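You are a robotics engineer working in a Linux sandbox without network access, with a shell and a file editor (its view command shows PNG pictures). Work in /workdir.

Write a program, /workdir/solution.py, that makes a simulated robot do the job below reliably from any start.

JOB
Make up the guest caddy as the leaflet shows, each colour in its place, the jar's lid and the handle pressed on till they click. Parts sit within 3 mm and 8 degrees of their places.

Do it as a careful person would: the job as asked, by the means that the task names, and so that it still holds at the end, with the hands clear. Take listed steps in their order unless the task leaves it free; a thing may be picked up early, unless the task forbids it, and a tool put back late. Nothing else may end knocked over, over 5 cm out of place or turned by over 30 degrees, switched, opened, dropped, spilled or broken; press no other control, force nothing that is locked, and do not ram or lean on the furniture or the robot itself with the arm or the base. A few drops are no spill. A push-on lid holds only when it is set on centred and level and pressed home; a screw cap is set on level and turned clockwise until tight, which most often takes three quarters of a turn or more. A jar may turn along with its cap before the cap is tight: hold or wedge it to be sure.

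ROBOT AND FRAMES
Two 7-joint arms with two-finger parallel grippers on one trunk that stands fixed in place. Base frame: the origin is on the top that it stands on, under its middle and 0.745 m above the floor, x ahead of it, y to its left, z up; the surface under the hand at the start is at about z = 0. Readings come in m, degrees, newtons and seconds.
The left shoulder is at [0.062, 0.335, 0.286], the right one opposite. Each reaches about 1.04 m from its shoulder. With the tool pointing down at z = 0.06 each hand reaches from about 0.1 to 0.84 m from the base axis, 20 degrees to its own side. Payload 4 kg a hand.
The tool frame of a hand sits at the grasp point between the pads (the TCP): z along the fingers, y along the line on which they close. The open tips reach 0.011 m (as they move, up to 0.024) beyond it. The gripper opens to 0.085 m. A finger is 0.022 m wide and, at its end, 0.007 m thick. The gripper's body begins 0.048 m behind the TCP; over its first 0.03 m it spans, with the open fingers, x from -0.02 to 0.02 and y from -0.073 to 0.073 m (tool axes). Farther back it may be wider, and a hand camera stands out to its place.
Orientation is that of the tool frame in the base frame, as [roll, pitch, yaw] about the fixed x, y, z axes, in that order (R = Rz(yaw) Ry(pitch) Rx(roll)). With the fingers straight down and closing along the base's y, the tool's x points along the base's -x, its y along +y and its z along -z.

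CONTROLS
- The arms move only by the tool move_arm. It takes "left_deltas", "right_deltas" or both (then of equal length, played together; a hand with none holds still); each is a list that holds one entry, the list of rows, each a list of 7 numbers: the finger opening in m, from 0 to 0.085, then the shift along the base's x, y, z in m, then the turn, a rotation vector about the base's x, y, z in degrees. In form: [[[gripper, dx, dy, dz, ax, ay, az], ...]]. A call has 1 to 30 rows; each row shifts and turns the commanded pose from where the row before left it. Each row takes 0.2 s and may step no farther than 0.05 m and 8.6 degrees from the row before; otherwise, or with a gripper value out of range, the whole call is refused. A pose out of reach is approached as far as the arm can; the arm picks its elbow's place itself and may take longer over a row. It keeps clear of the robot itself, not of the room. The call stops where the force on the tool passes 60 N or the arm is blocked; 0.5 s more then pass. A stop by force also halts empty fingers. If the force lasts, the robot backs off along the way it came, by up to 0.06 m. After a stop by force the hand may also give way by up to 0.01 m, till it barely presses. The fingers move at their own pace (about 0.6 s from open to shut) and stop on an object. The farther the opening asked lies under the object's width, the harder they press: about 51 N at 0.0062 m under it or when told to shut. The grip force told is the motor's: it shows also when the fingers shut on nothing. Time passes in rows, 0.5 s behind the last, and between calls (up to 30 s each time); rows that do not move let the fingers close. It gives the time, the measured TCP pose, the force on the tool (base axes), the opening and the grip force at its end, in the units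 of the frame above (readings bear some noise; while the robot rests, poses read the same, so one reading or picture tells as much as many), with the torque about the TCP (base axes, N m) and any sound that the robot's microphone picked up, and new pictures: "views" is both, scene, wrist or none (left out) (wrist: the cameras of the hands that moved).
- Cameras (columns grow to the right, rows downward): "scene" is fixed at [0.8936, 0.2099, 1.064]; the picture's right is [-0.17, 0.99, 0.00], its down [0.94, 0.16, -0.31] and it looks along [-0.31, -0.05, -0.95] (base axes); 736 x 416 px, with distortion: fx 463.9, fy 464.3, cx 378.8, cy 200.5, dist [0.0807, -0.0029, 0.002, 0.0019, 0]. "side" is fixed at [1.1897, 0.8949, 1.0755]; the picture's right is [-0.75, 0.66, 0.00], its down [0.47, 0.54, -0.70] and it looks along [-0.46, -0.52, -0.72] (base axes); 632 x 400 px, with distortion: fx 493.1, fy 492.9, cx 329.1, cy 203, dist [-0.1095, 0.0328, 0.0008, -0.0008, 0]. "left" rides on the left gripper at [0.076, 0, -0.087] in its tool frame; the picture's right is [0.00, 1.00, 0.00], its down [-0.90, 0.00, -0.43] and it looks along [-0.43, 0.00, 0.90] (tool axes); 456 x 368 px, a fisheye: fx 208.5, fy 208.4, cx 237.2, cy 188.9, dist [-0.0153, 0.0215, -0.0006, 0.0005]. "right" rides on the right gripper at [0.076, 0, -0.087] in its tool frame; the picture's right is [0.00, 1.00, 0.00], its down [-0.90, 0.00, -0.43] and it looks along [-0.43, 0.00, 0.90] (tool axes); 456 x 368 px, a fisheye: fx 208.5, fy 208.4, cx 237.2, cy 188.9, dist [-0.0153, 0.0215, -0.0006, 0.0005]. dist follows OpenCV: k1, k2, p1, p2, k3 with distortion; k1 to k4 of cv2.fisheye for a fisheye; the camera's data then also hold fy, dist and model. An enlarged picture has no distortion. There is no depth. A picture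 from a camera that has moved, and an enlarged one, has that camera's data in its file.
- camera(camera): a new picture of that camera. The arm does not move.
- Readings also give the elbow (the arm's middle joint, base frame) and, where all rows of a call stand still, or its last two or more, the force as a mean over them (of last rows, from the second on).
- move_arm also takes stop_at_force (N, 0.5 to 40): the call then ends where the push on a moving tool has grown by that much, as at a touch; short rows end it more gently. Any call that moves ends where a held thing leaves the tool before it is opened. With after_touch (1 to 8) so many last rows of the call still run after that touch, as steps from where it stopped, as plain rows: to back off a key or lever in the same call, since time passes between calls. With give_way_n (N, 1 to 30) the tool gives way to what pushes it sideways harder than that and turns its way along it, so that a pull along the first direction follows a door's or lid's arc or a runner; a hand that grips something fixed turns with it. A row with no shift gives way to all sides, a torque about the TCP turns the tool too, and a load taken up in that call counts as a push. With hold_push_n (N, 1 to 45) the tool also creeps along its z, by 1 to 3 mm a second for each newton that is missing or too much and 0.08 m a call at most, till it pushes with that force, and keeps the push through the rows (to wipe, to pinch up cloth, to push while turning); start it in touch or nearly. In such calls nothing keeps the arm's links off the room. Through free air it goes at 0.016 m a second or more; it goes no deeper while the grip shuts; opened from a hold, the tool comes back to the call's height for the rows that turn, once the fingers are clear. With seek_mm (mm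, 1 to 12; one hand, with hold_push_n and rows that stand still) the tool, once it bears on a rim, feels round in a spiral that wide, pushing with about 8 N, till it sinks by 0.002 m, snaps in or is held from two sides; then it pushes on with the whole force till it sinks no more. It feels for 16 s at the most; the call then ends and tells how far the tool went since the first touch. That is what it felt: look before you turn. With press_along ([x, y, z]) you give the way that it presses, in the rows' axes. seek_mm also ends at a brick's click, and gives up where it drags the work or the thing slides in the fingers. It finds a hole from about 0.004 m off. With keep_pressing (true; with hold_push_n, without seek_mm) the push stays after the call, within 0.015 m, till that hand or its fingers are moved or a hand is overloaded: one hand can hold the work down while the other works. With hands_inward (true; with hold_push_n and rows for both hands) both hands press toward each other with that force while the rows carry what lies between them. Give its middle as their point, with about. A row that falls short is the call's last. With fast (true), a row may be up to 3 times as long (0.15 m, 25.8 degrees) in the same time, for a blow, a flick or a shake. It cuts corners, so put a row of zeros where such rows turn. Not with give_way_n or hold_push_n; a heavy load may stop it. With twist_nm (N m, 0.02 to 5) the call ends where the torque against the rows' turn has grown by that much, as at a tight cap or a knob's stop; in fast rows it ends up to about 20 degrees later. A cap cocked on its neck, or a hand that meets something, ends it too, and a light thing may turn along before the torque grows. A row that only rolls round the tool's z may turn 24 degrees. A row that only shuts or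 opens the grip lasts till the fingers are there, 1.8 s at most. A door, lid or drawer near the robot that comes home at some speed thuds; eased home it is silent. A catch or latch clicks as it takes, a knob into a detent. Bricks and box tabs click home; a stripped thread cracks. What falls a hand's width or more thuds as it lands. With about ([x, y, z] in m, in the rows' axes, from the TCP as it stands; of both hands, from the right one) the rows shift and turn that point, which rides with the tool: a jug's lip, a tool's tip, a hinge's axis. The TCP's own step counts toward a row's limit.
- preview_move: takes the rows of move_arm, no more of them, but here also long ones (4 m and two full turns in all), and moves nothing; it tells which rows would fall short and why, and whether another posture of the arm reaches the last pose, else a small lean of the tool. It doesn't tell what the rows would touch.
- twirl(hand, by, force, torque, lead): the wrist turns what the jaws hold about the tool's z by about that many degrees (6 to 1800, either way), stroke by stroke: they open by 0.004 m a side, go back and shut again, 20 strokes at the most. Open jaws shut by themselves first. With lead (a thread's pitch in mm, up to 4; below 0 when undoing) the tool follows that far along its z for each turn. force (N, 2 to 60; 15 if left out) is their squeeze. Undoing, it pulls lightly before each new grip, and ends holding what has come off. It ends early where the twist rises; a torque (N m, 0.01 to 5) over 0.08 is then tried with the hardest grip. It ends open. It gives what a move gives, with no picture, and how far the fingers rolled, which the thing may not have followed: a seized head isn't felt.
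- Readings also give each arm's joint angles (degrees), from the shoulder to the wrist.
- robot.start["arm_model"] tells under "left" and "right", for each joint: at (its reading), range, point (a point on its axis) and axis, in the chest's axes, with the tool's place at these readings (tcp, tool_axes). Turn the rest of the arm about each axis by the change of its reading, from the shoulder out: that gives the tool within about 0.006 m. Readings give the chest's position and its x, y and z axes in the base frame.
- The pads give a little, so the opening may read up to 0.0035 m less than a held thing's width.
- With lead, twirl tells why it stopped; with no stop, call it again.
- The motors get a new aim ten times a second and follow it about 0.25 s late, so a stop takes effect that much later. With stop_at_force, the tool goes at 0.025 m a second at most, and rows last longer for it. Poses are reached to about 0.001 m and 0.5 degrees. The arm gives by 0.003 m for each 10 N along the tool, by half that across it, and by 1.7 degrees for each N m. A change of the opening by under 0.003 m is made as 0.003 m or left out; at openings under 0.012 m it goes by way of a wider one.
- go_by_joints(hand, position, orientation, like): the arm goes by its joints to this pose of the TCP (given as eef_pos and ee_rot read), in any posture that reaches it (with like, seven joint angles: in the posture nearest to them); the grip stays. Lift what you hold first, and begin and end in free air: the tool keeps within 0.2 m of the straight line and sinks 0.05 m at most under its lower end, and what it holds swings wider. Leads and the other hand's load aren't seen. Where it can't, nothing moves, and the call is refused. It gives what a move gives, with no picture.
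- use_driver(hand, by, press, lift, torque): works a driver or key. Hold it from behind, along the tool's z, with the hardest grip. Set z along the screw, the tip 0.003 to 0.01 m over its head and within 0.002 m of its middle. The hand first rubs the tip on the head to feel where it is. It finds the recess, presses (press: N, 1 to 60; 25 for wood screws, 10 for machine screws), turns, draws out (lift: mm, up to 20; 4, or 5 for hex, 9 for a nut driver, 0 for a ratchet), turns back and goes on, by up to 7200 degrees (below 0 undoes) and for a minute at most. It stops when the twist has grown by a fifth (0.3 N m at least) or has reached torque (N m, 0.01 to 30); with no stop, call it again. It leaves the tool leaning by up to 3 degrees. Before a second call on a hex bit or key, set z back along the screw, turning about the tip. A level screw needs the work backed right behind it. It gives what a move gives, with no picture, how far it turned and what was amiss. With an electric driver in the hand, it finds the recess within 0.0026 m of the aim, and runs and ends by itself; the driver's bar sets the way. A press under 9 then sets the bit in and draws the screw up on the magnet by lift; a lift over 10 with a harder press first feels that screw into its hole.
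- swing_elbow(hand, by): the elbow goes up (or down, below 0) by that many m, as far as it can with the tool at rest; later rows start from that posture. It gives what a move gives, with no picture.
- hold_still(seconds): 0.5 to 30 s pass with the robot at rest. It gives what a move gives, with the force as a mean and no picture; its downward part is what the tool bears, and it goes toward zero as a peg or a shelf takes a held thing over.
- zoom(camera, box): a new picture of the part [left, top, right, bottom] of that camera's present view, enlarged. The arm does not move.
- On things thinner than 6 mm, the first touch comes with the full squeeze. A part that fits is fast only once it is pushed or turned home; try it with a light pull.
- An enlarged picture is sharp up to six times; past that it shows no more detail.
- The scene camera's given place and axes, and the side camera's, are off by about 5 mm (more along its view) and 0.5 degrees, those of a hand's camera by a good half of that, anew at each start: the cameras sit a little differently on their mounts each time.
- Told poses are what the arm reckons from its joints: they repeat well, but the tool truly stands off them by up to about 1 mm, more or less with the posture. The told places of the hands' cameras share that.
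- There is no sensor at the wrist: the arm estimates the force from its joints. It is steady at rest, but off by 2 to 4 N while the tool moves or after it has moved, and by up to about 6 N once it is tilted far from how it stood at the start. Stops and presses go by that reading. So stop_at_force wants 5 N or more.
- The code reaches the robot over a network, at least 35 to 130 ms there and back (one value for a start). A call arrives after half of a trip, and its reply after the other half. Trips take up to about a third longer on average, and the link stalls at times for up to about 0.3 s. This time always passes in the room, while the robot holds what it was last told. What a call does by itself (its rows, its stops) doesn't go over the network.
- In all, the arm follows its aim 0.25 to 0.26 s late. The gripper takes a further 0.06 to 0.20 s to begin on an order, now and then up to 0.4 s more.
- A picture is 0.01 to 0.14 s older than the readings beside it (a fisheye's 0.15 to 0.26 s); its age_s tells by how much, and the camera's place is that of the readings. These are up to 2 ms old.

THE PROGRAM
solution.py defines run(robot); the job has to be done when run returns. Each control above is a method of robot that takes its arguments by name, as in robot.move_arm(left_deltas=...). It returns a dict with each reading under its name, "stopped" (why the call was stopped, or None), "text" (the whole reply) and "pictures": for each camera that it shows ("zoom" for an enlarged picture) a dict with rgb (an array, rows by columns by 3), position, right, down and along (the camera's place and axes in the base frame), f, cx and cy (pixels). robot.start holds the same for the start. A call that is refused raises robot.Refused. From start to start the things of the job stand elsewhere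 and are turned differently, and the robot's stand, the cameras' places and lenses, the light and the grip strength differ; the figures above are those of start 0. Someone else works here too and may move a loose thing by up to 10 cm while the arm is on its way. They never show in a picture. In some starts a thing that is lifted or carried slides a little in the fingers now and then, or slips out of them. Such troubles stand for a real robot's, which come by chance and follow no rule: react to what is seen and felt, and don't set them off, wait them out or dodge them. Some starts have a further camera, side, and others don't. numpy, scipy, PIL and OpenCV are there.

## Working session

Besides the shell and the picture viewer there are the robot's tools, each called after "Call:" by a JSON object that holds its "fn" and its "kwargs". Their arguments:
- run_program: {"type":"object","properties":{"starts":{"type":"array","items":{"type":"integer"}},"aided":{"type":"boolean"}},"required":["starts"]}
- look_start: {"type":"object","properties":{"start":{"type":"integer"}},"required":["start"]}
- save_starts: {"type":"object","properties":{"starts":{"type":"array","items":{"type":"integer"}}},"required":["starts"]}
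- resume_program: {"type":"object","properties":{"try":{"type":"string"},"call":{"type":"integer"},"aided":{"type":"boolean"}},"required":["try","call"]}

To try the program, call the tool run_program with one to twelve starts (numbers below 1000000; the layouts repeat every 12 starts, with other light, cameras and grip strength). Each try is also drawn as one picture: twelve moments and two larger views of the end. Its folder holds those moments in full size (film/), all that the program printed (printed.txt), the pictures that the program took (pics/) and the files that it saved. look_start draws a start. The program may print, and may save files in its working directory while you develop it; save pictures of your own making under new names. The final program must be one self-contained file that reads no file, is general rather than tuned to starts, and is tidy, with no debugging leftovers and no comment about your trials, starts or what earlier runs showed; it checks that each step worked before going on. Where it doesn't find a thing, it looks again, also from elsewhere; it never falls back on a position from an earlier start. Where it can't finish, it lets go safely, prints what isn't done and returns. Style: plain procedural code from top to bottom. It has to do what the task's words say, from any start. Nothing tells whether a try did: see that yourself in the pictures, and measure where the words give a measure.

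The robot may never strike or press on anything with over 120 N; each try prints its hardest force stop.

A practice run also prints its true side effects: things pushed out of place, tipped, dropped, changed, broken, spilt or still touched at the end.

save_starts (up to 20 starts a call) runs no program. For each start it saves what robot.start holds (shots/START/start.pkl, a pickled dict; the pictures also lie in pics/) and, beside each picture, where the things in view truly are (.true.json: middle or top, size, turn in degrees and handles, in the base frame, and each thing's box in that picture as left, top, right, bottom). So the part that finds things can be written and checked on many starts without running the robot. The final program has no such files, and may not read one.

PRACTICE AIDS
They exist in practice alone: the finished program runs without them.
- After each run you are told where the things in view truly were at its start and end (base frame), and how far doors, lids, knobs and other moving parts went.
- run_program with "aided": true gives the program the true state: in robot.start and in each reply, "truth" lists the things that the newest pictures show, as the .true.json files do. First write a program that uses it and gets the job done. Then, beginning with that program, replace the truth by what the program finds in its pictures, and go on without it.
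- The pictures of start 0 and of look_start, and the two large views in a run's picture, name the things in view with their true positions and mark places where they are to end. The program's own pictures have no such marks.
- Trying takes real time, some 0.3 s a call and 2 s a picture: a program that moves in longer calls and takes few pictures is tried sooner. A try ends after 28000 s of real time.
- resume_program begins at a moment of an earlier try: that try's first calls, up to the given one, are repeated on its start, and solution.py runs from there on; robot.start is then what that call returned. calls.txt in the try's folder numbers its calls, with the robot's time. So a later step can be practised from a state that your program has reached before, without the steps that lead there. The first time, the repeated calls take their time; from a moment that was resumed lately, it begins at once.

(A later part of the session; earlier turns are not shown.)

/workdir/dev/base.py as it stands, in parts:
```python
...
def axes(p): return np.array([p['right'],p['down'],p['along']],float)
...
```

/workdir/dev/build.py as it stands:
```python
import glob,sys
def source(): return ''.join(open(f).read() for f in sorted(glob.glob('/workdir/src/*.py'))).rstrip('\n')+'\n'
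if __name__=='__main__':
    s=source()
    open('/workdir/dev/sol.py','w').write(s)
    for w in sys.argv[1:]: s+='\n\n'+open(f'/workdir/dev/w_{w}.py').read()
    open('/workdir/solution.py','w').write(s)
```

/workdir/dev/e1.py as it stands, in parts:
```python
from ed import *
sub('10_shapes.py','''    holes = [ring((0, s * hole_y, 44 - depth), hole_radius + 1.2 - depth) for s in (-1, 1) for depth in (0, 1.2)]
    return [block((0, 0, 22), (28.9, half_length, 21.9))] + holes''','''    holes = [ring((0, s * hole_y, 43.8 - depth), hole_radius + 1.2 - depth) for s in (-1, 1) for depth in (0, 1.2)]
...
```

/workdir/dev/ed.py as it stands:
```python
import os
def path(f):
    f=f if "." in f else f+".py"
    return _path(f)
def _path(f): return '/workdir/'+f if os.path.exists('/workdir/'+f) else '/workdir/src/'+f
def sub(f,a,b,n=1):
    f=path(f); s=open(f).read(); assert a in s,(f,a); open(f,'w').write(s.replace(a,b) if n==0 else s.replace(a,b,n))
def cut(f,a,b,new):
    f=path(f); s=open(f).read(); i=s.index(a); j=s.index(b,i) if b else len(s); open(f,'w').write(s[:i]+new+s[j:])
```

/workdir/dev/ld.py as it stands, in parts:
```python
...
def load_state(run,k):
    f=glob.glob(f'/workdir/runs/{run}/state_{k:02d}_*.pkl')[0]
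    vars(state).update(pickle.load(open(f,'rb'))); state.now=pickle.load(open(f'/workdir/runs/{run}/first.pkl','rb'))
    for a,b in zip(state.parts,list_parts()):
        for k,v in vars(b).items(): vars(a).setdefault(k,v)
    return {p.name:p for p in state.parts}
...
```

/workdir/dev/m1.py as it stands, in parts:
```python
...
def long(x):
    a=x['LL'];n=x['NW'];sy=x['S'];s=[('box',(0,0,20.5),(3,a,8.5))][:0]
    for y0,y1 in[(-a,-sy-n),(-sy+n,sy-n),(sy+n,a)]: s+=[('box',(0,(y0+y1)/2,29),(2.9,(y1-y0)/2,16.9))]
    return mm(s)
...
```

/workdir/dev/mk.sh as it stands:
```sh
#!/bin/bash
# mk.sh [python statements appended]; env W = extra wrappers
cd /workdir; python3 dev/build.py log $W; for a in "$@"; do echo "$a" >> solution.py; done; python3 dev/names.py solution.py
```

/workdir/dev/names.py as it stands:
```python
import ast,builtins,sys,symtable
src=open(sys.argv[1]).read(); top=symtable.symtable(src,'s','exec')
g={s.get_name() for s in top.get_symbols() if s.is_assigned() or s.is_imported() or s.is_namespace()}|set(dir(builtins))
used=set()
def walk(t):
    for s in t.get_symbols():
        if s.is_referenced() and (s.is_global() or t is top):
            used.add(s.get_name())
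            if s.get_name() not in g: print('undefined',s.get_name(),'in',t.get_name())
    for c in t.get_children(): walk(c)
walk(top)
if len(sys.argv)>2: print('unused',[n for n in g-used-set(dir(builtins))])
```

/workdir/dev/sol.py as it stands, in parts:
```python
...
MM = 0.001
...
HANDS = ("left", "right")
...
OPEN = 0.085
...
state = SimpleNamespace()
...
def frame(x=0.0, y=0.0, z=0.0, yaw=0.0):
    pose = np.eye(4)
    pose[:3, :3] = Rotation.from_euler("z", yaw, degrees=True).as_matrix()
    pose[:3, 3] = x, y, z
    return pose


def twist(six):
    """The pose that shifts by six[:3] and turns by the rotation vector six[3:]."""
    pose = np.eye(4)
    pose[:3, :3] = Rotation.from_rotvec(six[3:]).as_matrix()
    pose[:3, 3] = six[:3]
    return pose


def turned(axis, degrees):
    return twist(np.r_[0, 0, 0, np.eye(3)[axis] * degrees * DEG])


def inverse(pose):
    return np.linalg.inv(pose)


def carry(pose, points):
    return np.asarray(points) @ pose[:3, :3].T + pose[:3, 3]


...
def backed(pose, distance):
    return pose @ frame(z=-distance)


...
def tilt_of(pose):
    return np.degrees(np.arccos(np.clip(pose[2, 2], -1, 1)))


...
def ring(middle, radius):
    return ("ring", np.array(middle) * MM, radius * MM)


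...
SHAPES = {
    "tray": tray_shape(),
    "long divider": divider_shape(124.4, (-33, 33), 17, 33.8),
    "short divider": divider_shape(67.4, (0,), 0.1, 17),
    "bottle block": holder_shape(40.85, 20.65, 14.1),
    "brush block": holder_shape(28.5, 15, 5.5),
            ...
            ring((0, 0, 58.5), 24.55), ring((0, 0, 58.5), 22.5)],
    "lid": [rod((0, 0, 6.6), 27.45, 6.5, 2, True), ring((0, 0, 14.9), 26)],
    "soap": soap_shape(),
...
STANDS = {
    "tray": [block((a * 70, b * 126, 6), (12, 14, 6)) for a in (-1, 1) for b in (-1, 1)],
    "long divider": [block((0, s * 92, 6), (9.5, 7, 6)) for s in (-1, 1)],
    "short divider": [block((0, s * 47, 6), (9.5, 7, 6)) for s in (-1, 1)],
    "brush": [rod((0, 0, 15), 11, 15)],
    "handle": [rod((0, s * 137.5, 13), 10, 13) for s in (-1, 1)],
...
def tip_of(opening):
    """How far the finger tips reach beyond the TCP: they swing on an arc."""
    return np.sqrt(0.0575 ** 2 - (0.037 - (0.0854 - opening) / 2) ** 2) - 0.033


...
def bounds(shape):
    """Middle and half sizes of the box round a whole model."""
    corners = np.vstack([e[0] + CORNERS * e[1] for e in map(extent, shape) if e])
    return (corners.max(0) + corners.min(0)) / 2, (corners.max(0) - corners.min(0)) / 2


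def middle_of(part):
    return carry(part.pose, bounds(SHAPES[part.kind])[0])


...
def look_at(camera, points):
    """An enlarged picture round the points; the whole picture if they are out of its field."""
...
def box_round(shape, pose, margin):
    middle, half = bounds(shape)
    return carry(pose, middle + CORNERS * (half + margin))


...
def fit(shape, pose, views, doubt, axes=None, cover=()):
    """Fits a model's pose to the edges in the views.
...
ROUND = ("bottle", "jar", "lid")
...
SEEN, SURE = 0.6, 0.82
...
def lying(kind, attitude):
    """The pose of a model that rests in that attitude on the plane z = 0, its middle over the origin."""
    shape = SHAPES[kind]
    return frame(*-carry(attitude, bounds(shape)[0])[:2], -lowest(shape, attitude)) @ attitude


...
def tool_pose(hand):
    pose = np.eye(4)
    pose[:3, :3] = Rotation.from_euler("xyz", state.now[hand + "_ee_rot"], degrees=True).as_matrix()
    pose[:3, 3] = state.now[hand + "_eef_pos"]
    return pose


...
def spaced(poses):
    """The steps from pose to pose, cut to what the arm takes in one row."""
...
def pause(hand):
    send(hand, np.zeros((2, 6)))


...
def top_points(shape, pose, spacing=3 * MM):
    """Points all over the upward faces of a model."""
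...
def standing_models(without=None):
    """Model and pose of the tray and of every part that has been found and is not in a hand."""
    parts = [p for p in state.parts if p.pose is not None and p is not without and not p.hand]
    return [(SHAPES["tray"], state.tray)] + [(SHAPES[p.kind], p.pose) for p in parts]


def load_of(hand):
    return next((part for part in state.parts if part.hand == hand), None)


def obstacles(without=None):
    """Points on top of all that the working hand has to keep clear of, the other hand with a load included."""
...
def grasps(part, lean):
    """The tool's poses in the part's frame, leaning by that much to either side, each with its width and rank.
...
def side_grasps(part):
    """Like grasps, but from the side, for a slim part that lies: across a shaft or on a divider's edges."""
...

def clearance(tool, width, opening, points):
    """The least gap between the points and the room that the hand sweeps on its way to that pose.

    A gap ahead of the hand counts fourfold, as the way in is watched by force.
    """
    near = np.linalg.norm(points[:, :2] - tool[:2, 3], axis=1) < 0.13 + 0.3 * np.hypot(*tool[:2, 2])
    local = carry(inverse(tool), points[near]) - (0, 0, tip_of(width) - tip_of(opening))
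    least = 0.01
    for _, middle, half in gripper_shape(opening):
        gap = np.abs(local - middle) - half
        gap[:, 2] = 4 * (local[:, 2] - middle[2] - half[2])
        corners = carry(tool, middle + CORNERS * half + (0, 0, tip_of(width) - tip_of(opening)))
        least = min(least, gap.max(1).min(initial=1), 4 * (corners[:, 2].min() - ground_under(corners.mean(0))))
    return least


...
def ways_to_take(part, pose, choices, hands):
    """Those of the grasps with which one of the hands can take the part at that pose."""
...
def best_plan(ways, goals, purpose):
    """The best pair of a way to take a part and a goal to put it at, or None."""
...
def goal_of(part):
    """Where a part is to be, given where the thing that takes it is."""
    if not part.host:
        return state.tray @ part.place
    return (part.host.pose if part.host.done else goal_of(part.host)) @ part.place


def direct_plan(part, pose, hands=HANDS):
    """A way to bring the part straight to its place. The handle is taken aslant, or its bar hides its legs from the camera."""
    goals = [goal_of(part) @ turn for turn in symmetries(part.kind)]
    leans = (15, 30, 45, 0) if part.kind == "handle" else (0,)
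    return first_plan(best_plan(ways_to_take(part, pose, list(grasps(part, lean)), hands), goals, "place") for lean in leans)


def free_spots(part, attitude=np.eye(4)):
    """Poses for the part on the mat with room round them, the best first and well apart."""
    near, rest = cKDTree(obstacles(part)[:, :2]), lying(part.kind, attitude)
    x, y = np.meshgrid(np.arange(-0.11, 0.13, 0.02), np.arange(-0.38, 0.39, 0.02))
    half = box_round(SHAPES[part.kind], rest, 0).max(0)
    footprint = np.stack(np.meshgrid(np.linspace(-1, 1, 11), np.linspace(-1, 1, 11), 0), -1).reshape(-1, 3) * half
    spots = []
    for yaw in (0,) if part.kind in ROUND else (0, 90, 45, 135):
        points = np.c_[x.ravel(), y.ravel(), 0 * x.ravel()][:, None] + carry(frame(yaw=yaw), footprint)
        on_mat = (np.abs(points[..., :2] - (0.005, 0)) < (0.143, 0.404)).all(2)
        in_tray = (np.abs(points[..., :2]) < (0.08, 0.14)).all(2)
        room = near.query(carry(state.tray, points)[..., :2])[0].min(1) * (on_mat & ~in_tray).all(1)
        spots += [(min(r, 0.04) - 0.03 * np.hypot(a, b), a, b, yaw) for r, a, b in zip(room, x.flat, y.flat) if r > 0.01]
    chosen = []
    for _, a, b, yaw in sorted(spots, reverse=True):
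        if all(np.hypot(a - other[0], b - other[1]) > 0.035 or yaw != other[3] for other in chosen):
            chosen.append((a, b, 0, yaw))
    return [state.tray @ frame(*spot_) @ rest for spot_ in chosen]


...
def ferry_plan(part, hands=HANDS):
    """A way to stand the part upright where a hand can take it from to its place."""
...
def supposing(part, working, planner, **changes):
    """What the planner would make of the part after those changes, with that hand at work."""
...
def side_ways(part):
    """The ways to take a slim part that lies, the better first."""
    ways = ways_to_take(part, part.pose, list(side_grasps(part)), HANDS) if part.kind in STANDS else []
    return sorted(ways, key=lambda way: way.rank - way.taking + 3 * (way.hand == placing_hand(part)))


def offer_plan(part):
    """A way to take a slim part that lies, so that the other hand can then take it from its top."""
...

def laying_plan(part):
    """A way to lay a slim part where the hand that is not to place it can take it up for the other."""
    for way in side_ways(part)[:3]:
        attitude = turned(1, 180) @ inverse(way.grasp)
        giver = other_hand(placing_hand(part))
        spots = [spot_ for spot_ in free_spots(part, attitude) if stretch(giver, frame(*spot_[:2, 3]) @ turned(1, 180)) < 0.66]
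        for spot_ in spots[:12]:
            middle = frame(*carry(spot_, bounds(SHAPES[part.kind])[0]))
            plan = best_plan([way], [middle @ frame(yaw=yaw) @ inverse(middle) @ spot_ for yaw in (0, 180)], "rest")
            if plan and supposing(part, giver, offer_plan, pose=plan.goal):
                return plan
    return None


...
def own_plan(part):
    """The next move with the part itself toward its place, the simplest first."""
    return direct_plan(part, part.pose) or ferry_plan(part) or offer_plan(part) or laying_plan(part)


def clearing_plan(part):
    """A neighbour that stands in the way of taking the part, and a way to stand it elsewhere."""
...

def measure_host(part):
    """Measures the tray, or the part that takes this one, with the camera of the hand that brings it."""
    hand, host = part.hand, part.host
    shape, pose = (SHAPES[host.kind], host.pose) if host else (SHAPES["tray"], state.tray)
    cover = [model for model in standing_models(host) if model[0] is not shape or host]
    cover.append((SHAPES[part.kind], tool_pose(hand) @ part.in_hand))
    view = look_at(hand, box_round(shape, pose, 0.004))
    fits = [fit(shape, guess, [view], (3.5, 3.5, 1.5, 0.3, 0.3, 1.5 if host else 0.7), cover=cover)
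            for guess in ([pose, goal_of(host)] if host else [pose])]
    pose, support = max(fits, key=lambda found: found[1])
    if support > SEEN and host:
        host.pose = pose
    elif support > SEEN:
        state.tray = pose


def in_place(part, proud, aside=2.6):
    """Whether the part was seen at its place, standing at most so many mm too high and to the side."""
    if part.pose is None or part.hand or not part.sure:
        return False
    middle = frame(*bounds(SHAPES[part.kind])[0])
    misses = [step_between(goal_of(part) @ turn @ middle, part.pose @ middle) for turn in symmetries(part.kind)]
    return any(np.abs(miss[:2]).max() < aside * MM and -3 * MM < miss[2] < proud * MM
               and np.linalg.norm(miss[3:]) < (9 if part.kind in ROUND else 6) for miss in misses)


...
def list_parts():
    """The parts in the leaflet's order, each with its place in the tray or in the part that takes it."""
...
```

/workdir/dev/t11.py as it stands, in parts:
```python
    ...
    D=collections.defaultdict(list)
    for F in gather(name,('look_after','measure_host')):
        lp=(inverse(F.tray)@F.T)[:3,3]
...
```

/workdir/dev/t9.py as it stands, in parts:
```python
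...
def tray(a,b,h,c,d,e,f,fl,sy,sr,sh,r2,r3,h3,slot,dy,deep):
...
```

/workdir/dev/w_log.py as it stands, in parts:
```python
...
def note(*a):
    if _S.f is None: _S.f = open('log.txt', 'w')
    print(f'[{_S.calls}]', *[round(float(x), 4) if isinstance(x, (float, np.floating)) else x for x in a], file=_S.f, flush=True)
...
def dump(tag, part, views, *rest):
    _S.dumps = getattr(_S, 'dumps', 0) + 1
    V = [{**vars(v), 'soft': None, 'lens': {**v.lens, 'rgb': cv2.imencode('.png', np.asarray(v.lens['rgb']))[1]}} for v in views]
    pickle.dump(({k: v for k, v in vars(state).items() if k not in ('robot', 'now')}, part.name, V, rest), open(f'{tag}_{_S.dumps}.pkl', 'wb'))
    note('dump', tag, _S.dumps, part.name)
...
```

View /workdir/dev/a.png

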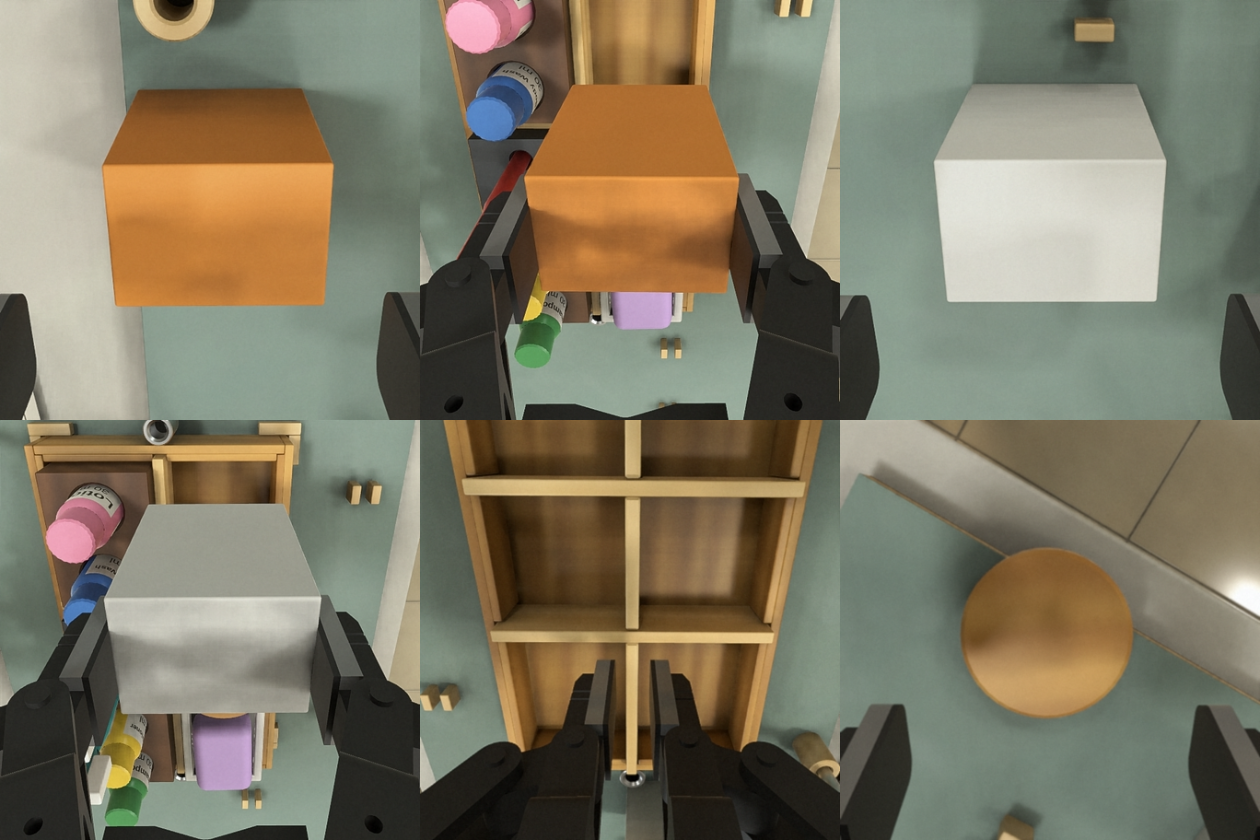

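```bash
cd /workdir/dev && python3 - <<'E'
from ed import *
sub('40_plan','''def clearance(tool''','''def upper_faces(part):
    """Frames in a compact part's middle with z upward out of one of its faces and y along a span that fits the jaws.

    Each comes with the part's half sizes along its axes.
    """
    middle, half = bounds(SHAPES[part.kind])
    round_ = part.kind in ROUND
    upward = np.degrees(np.arctan2(part.pose[2, 1], part.pose[2, 0]))
    spins = (0,) if not round_ else (upward,) if 45 < tilt_of(part.pose) < 135 else (0, 30, 60)
    for spin, turn in product(spins, Rotation.create_group("O")):
        face, sizes = frame(*middle, spin) @ twist(np.r_[0, 0, 0, turn.as_rotvec()]), np.abs(turn.inv().apply(half))
        if (part.pose @ face)[2, 2] > 0.65 and sizes[1] < 0.0415 and not (round_ and abs(face[2, 1]) > 0.5):
            yield face, sizes


def face_grasps(face, sizes, lean):
    """Like grasps, but from that face, and no deeper than the pads are long."""
    width, (sin, cos) = np.ceil(2 * sizes[1] / MM - 0.05) * MM, np.abs(turned(2, lean)[1, :2])
    depth = min(sizes[0] * sin + sizes[2] * cos, sizes[2] / cos + 0.015)
    return [(backed(face @ turned(1, 180 + lean), tip_of(width) - min(beyond, 0.036 - depth)), width, rank / 2)
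            for rank, beyond in enumerate((0.008, 0.002, -0.005))]


def clearance(tool''')
sub('40_plan','for yaw in (0,) if part.kind in ROUND else (0, 90, 45, 135):','for yaw in (0,) if part.kind in ROUND and tilt_of(attitude) < 45 else (0, 90, 45, 135):')
sub('40_plan','min(r, 0.04) - 0.03 * np.hypot(a, b), a, b, yaw)','min(r, 0.04) - 0.03 * np.hypot(a, b) - 0.2 * max(0, a - 0.06), a, b, yaw)')
sub('40_plan','''def laying_plan(part):''','''def either_way(part, rest):
    """A resting pose, and the same turned end for end."""
    middle = frame(*carry(rest, bounds(SHAPES[part.kind])[0]))
    return [middle @ frame(yaw=yaw) @ inverse(middle) @ rest for yaw in (0, 180)]


def turning_plan(part):
    """A way to turn a tipped compact part round, or roll it over, so that it can then be stood upright.

    Failing that, any such move, after which the part lies free.
    """
    moves, fallback = [], None
    for (face, sizes), lean in product(upper_faces(part), (0, 25, -25, 45, -45)):
        ways = ways_to_take(part, part.pose, face_grasps(face, sizes, lean), HANDS)
        for roll in (0, -2 * lean) if abs(lean) == 45 else (0,):
            moves += [(ways, turned(1, roll) @ inverse(face), max(way.taking - way.rank for way in ways) - abs(lean) / 20)] if ways else []
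    for ways, attitude, _ in sorted(moves, key=lambda move: -move[2])[:16]:
        for goal in (goal for spot_ in free_spots(part, attitude)[:16] for goal in either_way(part, spot_)):
            plan = best_plan(ways, [goal], "rest")
            if plan and plan.merit > 5:
                fallback = fallback or plan
                next_ways = ways_to_take(part, goal, list(grasps(part, 45)), HANDS)
                if any(way.taking > 5 for way in next_ways) and supposing(part, plan.hand, ferry_plan, pose=goal):
                    return plan
    return fallback


def laying_plan(part):''')
sub('40_plan','''            middle = frame(*carry(spot_, bounds(SHAPES[part.kind])[0]))
            plan = best_plan([way], [middle @ frame(yaw=yaw) @ inverse(middle) @ spot_ for yaw in (0, 180)], "rest")
''','''            plan = best_plan([way], either_way(part, spot_), "rest")
''')
sub('40_plan','''    return direct_plan(part, part.pose) or ferry_plan(part) or offer_plan(part) or laying_plan(part)
''','''    plan = direct_plan(part, part.pose) or ferry_plan(part)
    if part.kind in STANDS:
        return plan or offer_plan(part) or laying_plan(part)
    return plan or turning_plan(part)
''')
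sub('40_plan','ways_to_take(part, part.pose, list(side_grasps(part)), HANDS) if part.kind in STANDS else []','ways_to_take(part, part.pose, list(side_grasps(part)), HANDS)')
E
cd .. && dev/mk.sh && cat > dev/t13.py <<'E'
# random tipped poses -> planning chains
from ld import *
import sol
run,name,N=sys.argv[1],sys.argv[2],int(sys.argv[3])
rng=np.random.default_rng(int(sys.argv[4]) if len(sys.argv)>4 else 0)
idx=[p.name for p in list_parts()].index(name)
for t in range(N):
    P=load_state(run,idx); part=P[name]; state.working='left'
    part.pose=None; near=cKDTree(obstacles(part)[:,:2])
    while True:
        att=[turned(0,90),turned(1,90),turned(1,90),turned(0,180)][rng.integers(0,4 if part.kind not in('bottle',) else 3)]
        if part.kind in ROUND: att=att@frame(yaw=rng.uniform(0,360))
        pose=state.tray@frame(rng.uniform(-.11,.12),rng.uniform(-.36,.36),0,rng.uniform(0,360))@lying(part.kind,att)
        m=(inverse(state.tray)@pose@frame(*bounds(SHAPES[part.kind])[0]))[:3,3]
        if near.query(top_points(SHAPES[part.kind],pose)[:,:2])[0].min()>.004 and not(abs(m[0])<.075 and abs(m[1])<.13): break
    part.pose=pose; t0=time.time(); out=[f'{m[0]*1e3:.0f},{m[1]*1e3:.0f} z{pose[:3,2].round(1)} up{np.abs(pose[2,:3]).argmax()}']
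    for k in range(6):
        plan=own_plan(part) or clearing_plan(part)
        if not plan: out.append('NONE'); break
        tool=plan.part.pose@plan.grasp
        out.append(f"{'' if plan.part is part else plan.part.name+':'}{plan.purpose[:2]} {plan.hand[0]}{plan.width*1e3:.0f} lean{180-tilt_of(tool):.0f} m{plan.merit:.0f}"+(f" t{tilt_of(plan.goal):.0f}" if plan.purpose=='rest' else ''))
        if plan.purpose!='rest': break
        plan.part.pose=plan.goal; state.working=plan.hand
    print(name,' | '.join(out),round(time.time()-t0),'s',flush=True)
E
cd dev; (timeout 550 python3 t13.py 028_start32 "right bottle block" 12 > o1.txt 2>&1 &) ; timeout 550 python3 t13.py 028_start32 "blue bottle" 12; sleep 20; cat o1.txt
```

```text
blue bottle -101,-348 z[ 0.4 -0.9 -0. ] up1 | re r27 lean46 m14 t0 | pl l27 lean0 m15 3 s
blue bottle -103,-271 z[-0.9  0.5  0. ] up1 | re l28 lean0 m15 t90 | re r27 lean46 m9 t0 | pl l27 lean0 m15 11 s
blue bottle -17,-217 z[ 0.8  0.5 -0. ] up0 | re l28 lean0 m15 t90 | re r27 lean45 m14 t0 | pl l27 lean0 m15 7 s
blue bottle 108,-29 z[ 0. -1. -0.] up0 | re l28 lean0 m13 t90 | re r27 lean45 m13 t0 | pl l27 lean0 m15 9 s
blue bottle -57,217 z[ 0.9 -0.5 -0. ] up0 | re l28 lean0 m16 t90 | re r27 lean46 m14 t0 | pl l27 lean0 m15 8 s
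blue bottle 19,-174 z[ 1.  -0.1 -0. ] up1 | re l28 lean0 m13 t90 | re r27 lean45 m14 t0 | pl l27 lean0 m15 8 s
blue bottle -100,232 z[-0.9  0.5  0. ] up0 | re l28 lean25 m14 t90 | re r27 lean45 m14 t0 | pl l27 lean0 m15 9 s
blue bottle -36,-225 z[-0.5 -0.9 -0. ] up0 | re l27 lean45 m14 t0 | pl l27 lean0 m16 5 s
blue bottle -93,-309 z[ 0.7 -0.7 -0. ] up1 | re r27 lean45 m14 t0 | pl l27 lean0 m15 4 s
blue bottle -65,222 z[0.1 1.  0. ] up1 | re l28 lean0 m15 t90 | re r27 lean45 m13 t0 | pl l27 lean0 m15 11 s
blue bottle -20,-307 z[-1.   0.1  0. ] up0 | re l28 lean0 m14 t90 | re l27 lean45 m9 t0 | pl l27 lean0 m16 7 s
blue bottle -46,-223 z[ 0.7 -0.8 -0. ] up1 | re r27 lean45 m14 t0 | pl l27 lean0 m15 4 s
right bottle block 34,331 z[-0.7  0.7  0. ] up0 | re l44 lean25 m13 t90 | re l44 lean45 m10 t90 | re l58 lean45 m10 t0 | pl l58 lean0 m14 37 s
right bottle block 117,-228 z[-0.  0. -1.] up2 | re r58 lean0 m13 t180 | re r58 lean0 m15 t180 | re r58 lean0 m15 t180 | re r58 lean0 m15 t180 | re r58 lean0 m15 t180 | re r58 lean0 m15 t180 36 s
right bottle block 107,-217 z[-1.  -0.1  0. ] up0 | re r44 lean0 m13 t90 | re r82 lean45 m11 t0 | pl l58 lean0 m14 10 s
right bottle block -57,179 z[-0.6 -0.8 -0. ] up0 | re l44 lean25 m14 t90 | re r82 lean45 m10 t0 | pl l58 lean0 m14 13 s
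right bottle block 107,-243 z[ 0.6 -0.8 -0. ] up0 | re r44 lean0 m14 t90 | re r82 lean45 m11 t0 | pl l58 lean0 m14 4 s
right bottle block 116,243 z[ 0.2 -1.  -0. ] up0 | re l82 lean45 m9 t0 | pl l58 lean0 m14 1 s
```

```bash
cd /workdir/dev && pkill -f t13.py; python3 - <<'E'
from ed import *
cut('40_plan','def turning_plan','def laying_plan','''def turning_plan(part):
    """A way to turn a tipped compact part round, or roll it over, so that it can then be stood upright.

    Failing that, any such move, after which the part lies free.
    """
    moves, fallback = [], None
    for (face, sizes), lean in product(upper_faces(part), (0, 25, -25, 45, -45)):
        ways = ways_to_take(part, part.pose, face_grasps(face, sizes, lean), HANDS)
        for roll in (0, -2 * lean)[:bool(ways) * (1 + (abs(lean) == 45))]:
            attitude = turned(1, roll) @ inverse(face)
            merit = max(way.taking - way.rank for way in ways) - abs(lean) / 20 - 20 * (tilt_of(attitude) > 135)
            moves.append((merit, ways, attitude))
    for _, ways, attitude in sorted(moves, key=lambda move: -move[0])[:12]:
        for goal in (goal for spot_ in free_spots(part, attitude)[:16] for goal in either_way(part, spot_)):
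            plan = best_plan(ways, [goal], "rest")
            if plan and plan.merit > 5:
                fallback = fallback or plan
                next_ways = ways_to_take(part, goal, list(grasps(part, 45)), HANDS)
                if any(way.taking > 5 for way in next_ways) and supposing(part, plan.hand, ferry_plan, pose=goal):
                    return plan
    return fallback


''')
E
cd .. && dev/mk.sh; cd dev; export OMP_NUM_THREADS=1 OPENBLAS_NUM_THREADS=1; (for n in "right bottle block" "soap dish" "jar's lid"; do timeout 180 python3 t13.py 028_start32 "$n" 7; done > o1.txt 2>&1 &) ; for n in "white carton" "jar" "toothbrush block"; do timeout 180 python3 t13.py 028_start30 "$n" 7; done; sleep 100; cat o1.txt
```

```text
white carton -48,-330 z[-0. -0. -1.] up2 | re l55 lean45 m14 t90 | re l55 lean45 m15 t0 | pl l55 lean0 m16 4 s
white carton 15,313 z[-0. -0. -1.] up2 | re l40 lean45 m14 t90 | re l40 lean45 m13 t0 | pl l55 lean0 m15 2 s
white carton -109,257 z[ 0.8 -0.5 -0. ] up0 | re l40 lean0 m15 t90 | re l40 lean45 m13 t0 | pl l55 lean0 m15 2 s
white carton -70,261 z[-0. -0. -1.] up2 | re l55 lean45 m15 t90 | re l55 lean45 m14 t0 | pl l55 lean0 m16 4 s
white carton -22,358 z[-0.8 -0.6  0. ] up1 | re l55 lean45 m15 t0 | pl l55 lean0 m16 1 s
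white carton 2,280 z[ 0.4 -0.9 -0. ] up0 | re l70 lean0 m15 t90 | re l40 lean45 m13 t0 | pl l55 lean0 m15 2 s
white carton -17,-217 z[ 1.  -0.2 -0. ] up0 | re r40 lean45 m11 t0 | pl l55 lean0 m15 1 s
jar -101,-348 z[-0. -0. -1.] up2 | re l56 lean45 m14 t90 | re l56 lean47 m15 t0 | pl l56 lean0 m15 11 s
jar -103,-271 z[-0.3  1.   0. ] up1 | re l56 lean0 m15 t90 | re l56 lean48 m15 t0 | pl l56 lean0 m15 8 s
jar -6,213 z[ 0.8  0.6 -0. ] up1 | re l56 lean0 m15 t90 | re l56 lean50 m15 t0 | pl l56 lean0 m15 7 s
jar -17,-217 z[ 1.  -0.2 -0. ] up0 | re r56 lean48 m13 t0 | pl r56 lean0 m15 3 s
jar 108,-29 z[-0.7 -0.7  0. ] up0 | re r56 lean53 m10 t0 | pl r56 lean0 m15 4 s
jar -57,217 z[ 0.3 -1.  -0. ] up0 | re l56 lean46 m13 t0 | pl l56 lean0 m15 4 s
jar 27,251 z[ 1.   0.1 -0. ] up0 | re l56 lean25 m15 t90 | re l56 lean48 m15 t0 | pl l56 lean0 m15 7 s
right bottle block 34,331 z[-0.7  0.7  0. ] up0 | re l44 lean25 m13 t90 | re l44 lean45 m10 t90 | re l58 lean45 m10 t0 | pl l58 lean0 m14 39 s
right bottle block 117,-228 z[-0.  0. -1.] up2 | re l82 lean45 m8 t90 | re r44 lean0 m14 t90 | re r82 lean45 m11 t0 | pl l58 lean0 m14 16 s
right bottle block 107,-217 z[-1.  -0.1  0. ] up0 | re r44 lean0 m13 t90 | re r82 lean45 m11 t0 | pl l58 lean0 m14 11 s
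right bottle block -57,179 z[-0.6 -0.8 -0. ] up0 | re l44 lean25 m14 t90 | re r82 lean45 m10 t0 | pl l58 lean0 m14 13 s
right bottle block 107,-243 z[ 0.6 -0.8 -0. ] up0 | re r44 lean0 m14 t90 | re r82 lean45 m11 t0 | pl l58 lean0 m14 4 s
right bottle block 116,243 z[ 0.2 -1.  -0. ] up0 | re l82 lean45 m9 t0 | pl l58 lean0 m14 1 s
right bottle block -58,200 z[ 0.9 -0.5 -0. ] up1 | re l58 lean0 m14 t90 | re l58 lean45 m13 t0 | pl l58 lean0 m14 5 s
soap dish -17,-217 z[ 0.8  0.5 -0. ] up0 | re l44 lean0 m15 t90 | re r82 lean45 m12 t0 | pl l82 lean0 m12 3 s
soap dish -58,-270 z[ 1.   0.2 -0. ] up1 | re l57 lean0 m15 t90 | re r58 lean45 m12 t0 | pl l82 lean0 m13 3 s
soap dish 34,331 z[-0.7  0.7  0. ] up0 | re l44 lean25 m15 t90 | re r82 lean45 m12 t0 | pl l82 lean0 m12 3 s
soap dish -26,-303 z[-0.  0. -1.] up2 | re r57 lean45 m14 t90 | re l58 lean45 m11 t0 | pl l82 lean0 m13 4 s
soap dish -37,-228 z[-0.  0. -1.] up2 | re l57 lean45 m14 t90 | re l58 lean45 m10 t0 | pl l82 lean0 m13 4 s
soap dish -36,-225 z[-0.9  0.5  0. ] up1 | re r57 lean0 m14 t90 | re r58 lean45 m12 t0 | pl l82 lean0 m13 3 s
soap dish -21,-315 z[-0.2 -1.  -0. ] up0 | re r82 lean45 m12 t0 | pl l82 lean0 m12 1 s
jar's lid -101,-348 z[-0.  0. -1.] up2 | re r55 lean45 m13 t90 | re l55 lean47 m14 t0 | pl l55 lean0 m16 8 s
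jar's lid -103,-271 z[-0.9  0.5  0. ] up1 | re l55 lean0 m15 t90 | re r55 lean46 m14 t0 | pl l55 lean0 m15 6 s
jar's lid -17,-217 z[ 0.8  0.5 -0. ] up0 | re l55 lean46 m9 t0 | pl l55 lean0 m16 2 s
jar's lid -86,93 z[ 0.9 -0.4 -0. ] up1 | NONE 2 s
jar's lid 108,-29 z[ 0.1 -1.  -0. ] up0 | re l55 lean0 m9 t90 | re r55 lean47 m14 t0 | pl l55 lean0 m15 5 s
jar's lid 104,-277 z[-0.1 -1.  -0. ] up1 | re r55 lean45 m14 t0 | pl l55 lean0 m15 2 s
jar's lid -57,217 z[ 0.9 -0.5 -0. ] up0 | re l55 lean0 m15 t90 | re r55 lean49 m14 t0 | pl l55 lean0 m15 5 s
```

```bash
cd /workdir/dev && python3 - <<'E'
from ed import *
cut('45_look','def measure_host','def in_place','''def measure_hosts(part):
    """Measures the tray, and the part that takes this one, with the camera of the hand that brings it."""
    hand, host, shape = part.hand, part.host, SHAPES["tray"]
    load = SHAPES[part.kind], tool_pose(hand) @ part.in_hand
    view = look_at(hand, box_round(shape, state.tray, 0.004))
    pose, support = fit(shape, state.tray, [view], (3.5, 3.5, 1.5, 0.3, 0.3, 0.7), cover=standing_models()[1:] + [load])
    state.tray = pose if support > SEEN else state.tray
    if host:
        shape, cover = SHAPES[host.kind], standing_models(host) + [load]
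        view = look_at(hand, box_round(shape, host.pose, 0.004))
        fits = [fit(shape, guess, [view], (3.5, 3.5, 1.5, 0.3, 0.3, 1.5), cover=cover) for guess in (host.pose, goal_of(host))]
        pose, support = max(fits, key=lambda found: found[1])
        host.pose = pose if support > SEEN else host.pose


def centring(part):
    """A small shift of the aim, by which a part that goes into a loose block nudges that toward its cell's middle."""
    if not part.host or part.kind == "lid":
        return np.eye(4)
    return frame(*np.clip((goal_of(part.host) - part.host.pose)[:2, 3], -0.8 * MM, 0.8 * MM))


''')
sub('50_job','''            measure_host(part)
            goal = goal_of(part) @ turn
''','''            measure_hosts(part)
            goal = (np.eye(4) if attempt else centring(part)) @ goal_of(part) @ turn
''')
sub('10_shapes','ring((0, 0, 14.9), 26)]','ring((0, 0, 14.9), 26), ring((0, 0, 0.1), 24.8)]')
E
sed -i "s/'measure_host'/'measure_hosts'/g" sm.py; cat slips.py; cd ..; grep -h -B1 "LOST" runs/0{19,2[0-8]}_start*/log.txt | grep -v "^--" | sed 's/  */ /g' | cut -c1-130 | paste - - | grep -v DROP | cut -c1-230
```

```text
import re,glob,sys,numpy as np
from collections import Counter
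n=Counter()
for pat in sys.argv[1:]:
  for d in sorted(glob.glob('/workdir/runs/'+pat+'*'),key=lambda s:(s.split('_start')[0],int(s.split('start')[-1]))):
    ev=[];step='';best={}
    try: L=open(d+'/log.txt').read().split('\n')
    except Exception: continue
    for l in L:
        l=re.sub(r'\s+',' ',l).replace('[ ','[')
        m=re.match(r'\[(\d+)\] STEP (.*) t ',l)
        if m: step=m[2]
        m=re.match(r'\[(\d+)\] fit \d+ measure_in_hand (.*?) ([\d.]+) \[(.*)\]',l)
        if m:
            v=[float(x) for x in m[4].split()]; k=int(m[1])
            if float(m[3])>best.get(k,(0,))[0]: best[k]=(float(m[3]),m[2],v)
        m=re.match(r'\[(\d+)\] LOST (.*?) \[(.*)\]',l)
        if m: ev.append((int(m[1]),'LOST '+m[2]+' z%d'%float(m[3].split()[2])))
    ev+=[(k,'%s %.0f'%(b[1],b[2][2])+(' rot%.0f'%b[2][4] if abs(b[2][4])>3 else '')) for k,b in best.items() if b[0]>.8 and (b[2][2]>3.2 or abs(b[2][4])>3)]
    print(d.split('/')[-1],'; '.join(f'[{k}] {e}' for k,e in sorted(ev)))
[284] ! move_arm ['stopped in row 6 (left hand): the held thing left the tool']	[284] LOST green bottle [ -39.55 -201.41 37.93 -0.06 0.11 -0.36]
[322] ! move_arm ['stopped in row 6 (left hand): the held thing left the tool']	[322] LOST green bottle [ -62.82 -365.59 34.8 -0.13 0.1 -0.1 ]
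[136] ! move_arm ['stopped in row 7 (left hand): the held thing left the tool']	[137] LOST right short divider [ 45.76 191.63 83.75 0.11 -0.09 24.38]
[217] ! move_arm ['stopped in row 6 (left hand): the held thing left the tool']	[217] LOST toothbrush block [-109.11 -305.05 40.48 0.02 0.09 -0.28]
[497] ! move_arm ['heard: thud', 'stopped in row 9 (left hand): the held thing left the tool']	[498] LOST teal toothbrush [-77.92 176.12 100.16 0.12 0.14 1.31]
[184] ! move_arm ['heard: thud', 'stopped in row 5 (left hand): the held thing left the tool']	[185] LOST left bottle block [ -91.93 -178.8 161.54 0.21 0.1 0.05]
[203] ! move_arm ['stopped in row 6 (left hand): the held thing left the tool']	[203] LOST left bottle block [-103.07 -204.43 38.91 0.28 -0.1 -0.25]
[714] put long divider short 28.3024 off [ 0.09 -0.05 28.3 -0.11 0.15 -0.02] [-0.2, 0.5, -2.2]	[714] LOST long divider [122.42 -0.44 27.62 0.08 0.02 -0.06]
[616] ! move_arm ['heard: thud', 'stopped in row 9 (left hand): the held thing left the tool']	[617] LOST teal toothbrush [-78.71 175.82 100.41 -0.07 -0.07 0.26]
[823] ! move_arm ['stopped in row 2 (right hand): the held thing left the tool']	[823] LOST teal toothbrush [ -40.26 -233.68 23.4 44.44 100.87 95.11]
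[348] ! move_arm ['heard: thud', 'stopped in row 5 (left hand): the held thing left the tool']	[349] LOST left bottle block [ -99.45 -189.77 159.83 -0.22 0.21 0.12]
[459] ! move_arm ['stopped in row 2 (left hand): the held thing left the tool']	[459] LOST soap dish [ 33.56 -78.8 61.65 0.03 -0.09 0.02]
[727] ! move_arm ['stopped in row 4 (left hand): the held thing left the tool']	[727] LOST handle [-123.21 1.49 25.28 -0.02 0.13 -0.49]
[245] ! move_arm ['stopped in row 13 (left hand): the held thing left the tool']	[246] LOST right bottle block [-33.4 79.84 62.14 0.26 0.19 0.09]
[546] ! move_arm ['stopped in row 6 (left hand): the held thing left the tool']	[547] LOST jar [ 14.08 183.93 61.26 0.11 -0.22 0.23]
[213] ! move_arm ['stopped in row 12 (left hand): the held thing left the tool']	[214] LOST right bottle block [ 109.7 -198.79 48.01 -0.02 -0.14 -0.04]
```

```bash
cd /workdir/dev && cat > w_stress.py <<'E'
import random
RATE = 0.25
RATES = {}
_R = SimpleNamespace(armed=None, rng=None, truth=[], n={})
_carry_out = carry_out
def carry_out(plan):
    _R.rng = _R.rng or random.Random(float(state.tray[0, 3]))
    rate = RATES.get(plan.part.kind, RATE) / (1 + 3 * _R.n.get(plan.part.name, 0))
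    _R.armed = (_R.rng.random() < .3 and 'lift' or 'travel') if _R.rng.random() < rate else None
    try: _carry_out(plan)
    finally: _R.armed = None
def _drop(hand, steps):
    part = load_of(hand); _R.armed = None; _R.n[part.name] = _R.n.get(part.name, 0) + 1
    w = state.opening[hand]; wide = min(OPEN, part.width + .012)
    rows = [[float(w if k < len(steps) - 2 else wide), *map(float, s)] for k, s in enumerate(steps)] + [[float(wide)] + [0.] * 6]
    ask('move_arm', **{hand + '_deltas': [rows[-30:]]}, views='none'); pause(hand); pause(hand); note('DROP', part.name)
    return 'the held thing left the tool'
_follow, _draw = follow, draw
def follow(hand, poses):
    if _R.armed == 'travel' and load_of(hand):
        path = list(accumulate(spaced([tool_pose(hand), *poses]), stepped, initial=tool_pose(hand)))
        k = _R.rng.randint(2, len(path)); j = max(1, k - 8)
        if j > 1 and _follow(hand, path[1:j]): return state.now['stopped']
        return _drop(hand, spaced([tool_pose(hand), *path[j:k]]))
    return _follow(hand, poses)
def draw(hand, shift):
    if _R.armed == 'lift' and load_of(hand):
        return _drop(hand, np.tile(np.r_[shift, 0, 0, 0] / 6, (6, 1)))
    return _draw(hand, shift)
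_ask = ask
_NAMES = {'green': 'shampoo', 'yellow': 'conditioner', 'blue': 'body wash', 'pink': 'lotion', 'orange': 'bath cap', 'teal': 'travel tooth', 'red': 'travel tooth', 'lavender': 'lavender', 'slate': 'toothbrush block'}
def ask(control, **k):
    _ask(control, **k)
    if control in ('zoom', 'camera') and state.now.get('truth'): _R.truth = (_R.truth + list(state.now['truth']))[-80:]
_find_again = find_again
def find_again(part):
    _R.truth = []
    _find_again(part)
    key = _NAMES.get(part.colour) or ('nail' if part.kind == 'carton' else part.kind)
    seen = {(tuple(t.get('centre', ())), t.get('tilt'), t.get('yaw')) for t in _R.truth if key in t['name']}
    if part.pose is not None: seen = sorted(seen, key=lambda t: np.linalg.norm(t[0] - middle_of(part)))[:1]
    for c, tilt, yaw in seen: note('   TRUE', part.name, carry(inverse(state.tray), c) / MM, 'tilt', tilt, part.pose is not None and ('tilt', round(tilt_of(part.pose)), 'miss', ((middle_of(part) - c) / MM).round(1)))
_step2 = do_step
def do_step(part):
    if part.host and not part.host.done or getattr(part, 'failed', 0): return
    try: _step2(part)
    except Stuck as e:
        if str(e) == 'stop': raise
        note('FAILED', part.name, e); print('FAILED', e); part.failed = 1
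        pickle.dump({k: v for k, v in vars(state).items() if k not in ('robot', 'now')}, open(f'failed_{state.parts.index(part):02d}.pkl', 'wb'))
        if 'divider' in part.kind: raise
E
cd .. && W=stress dev/mk.sh "RATES={'handle':.7,'brush':.4,'long divider':.3}"
```

```text
(no output)
```

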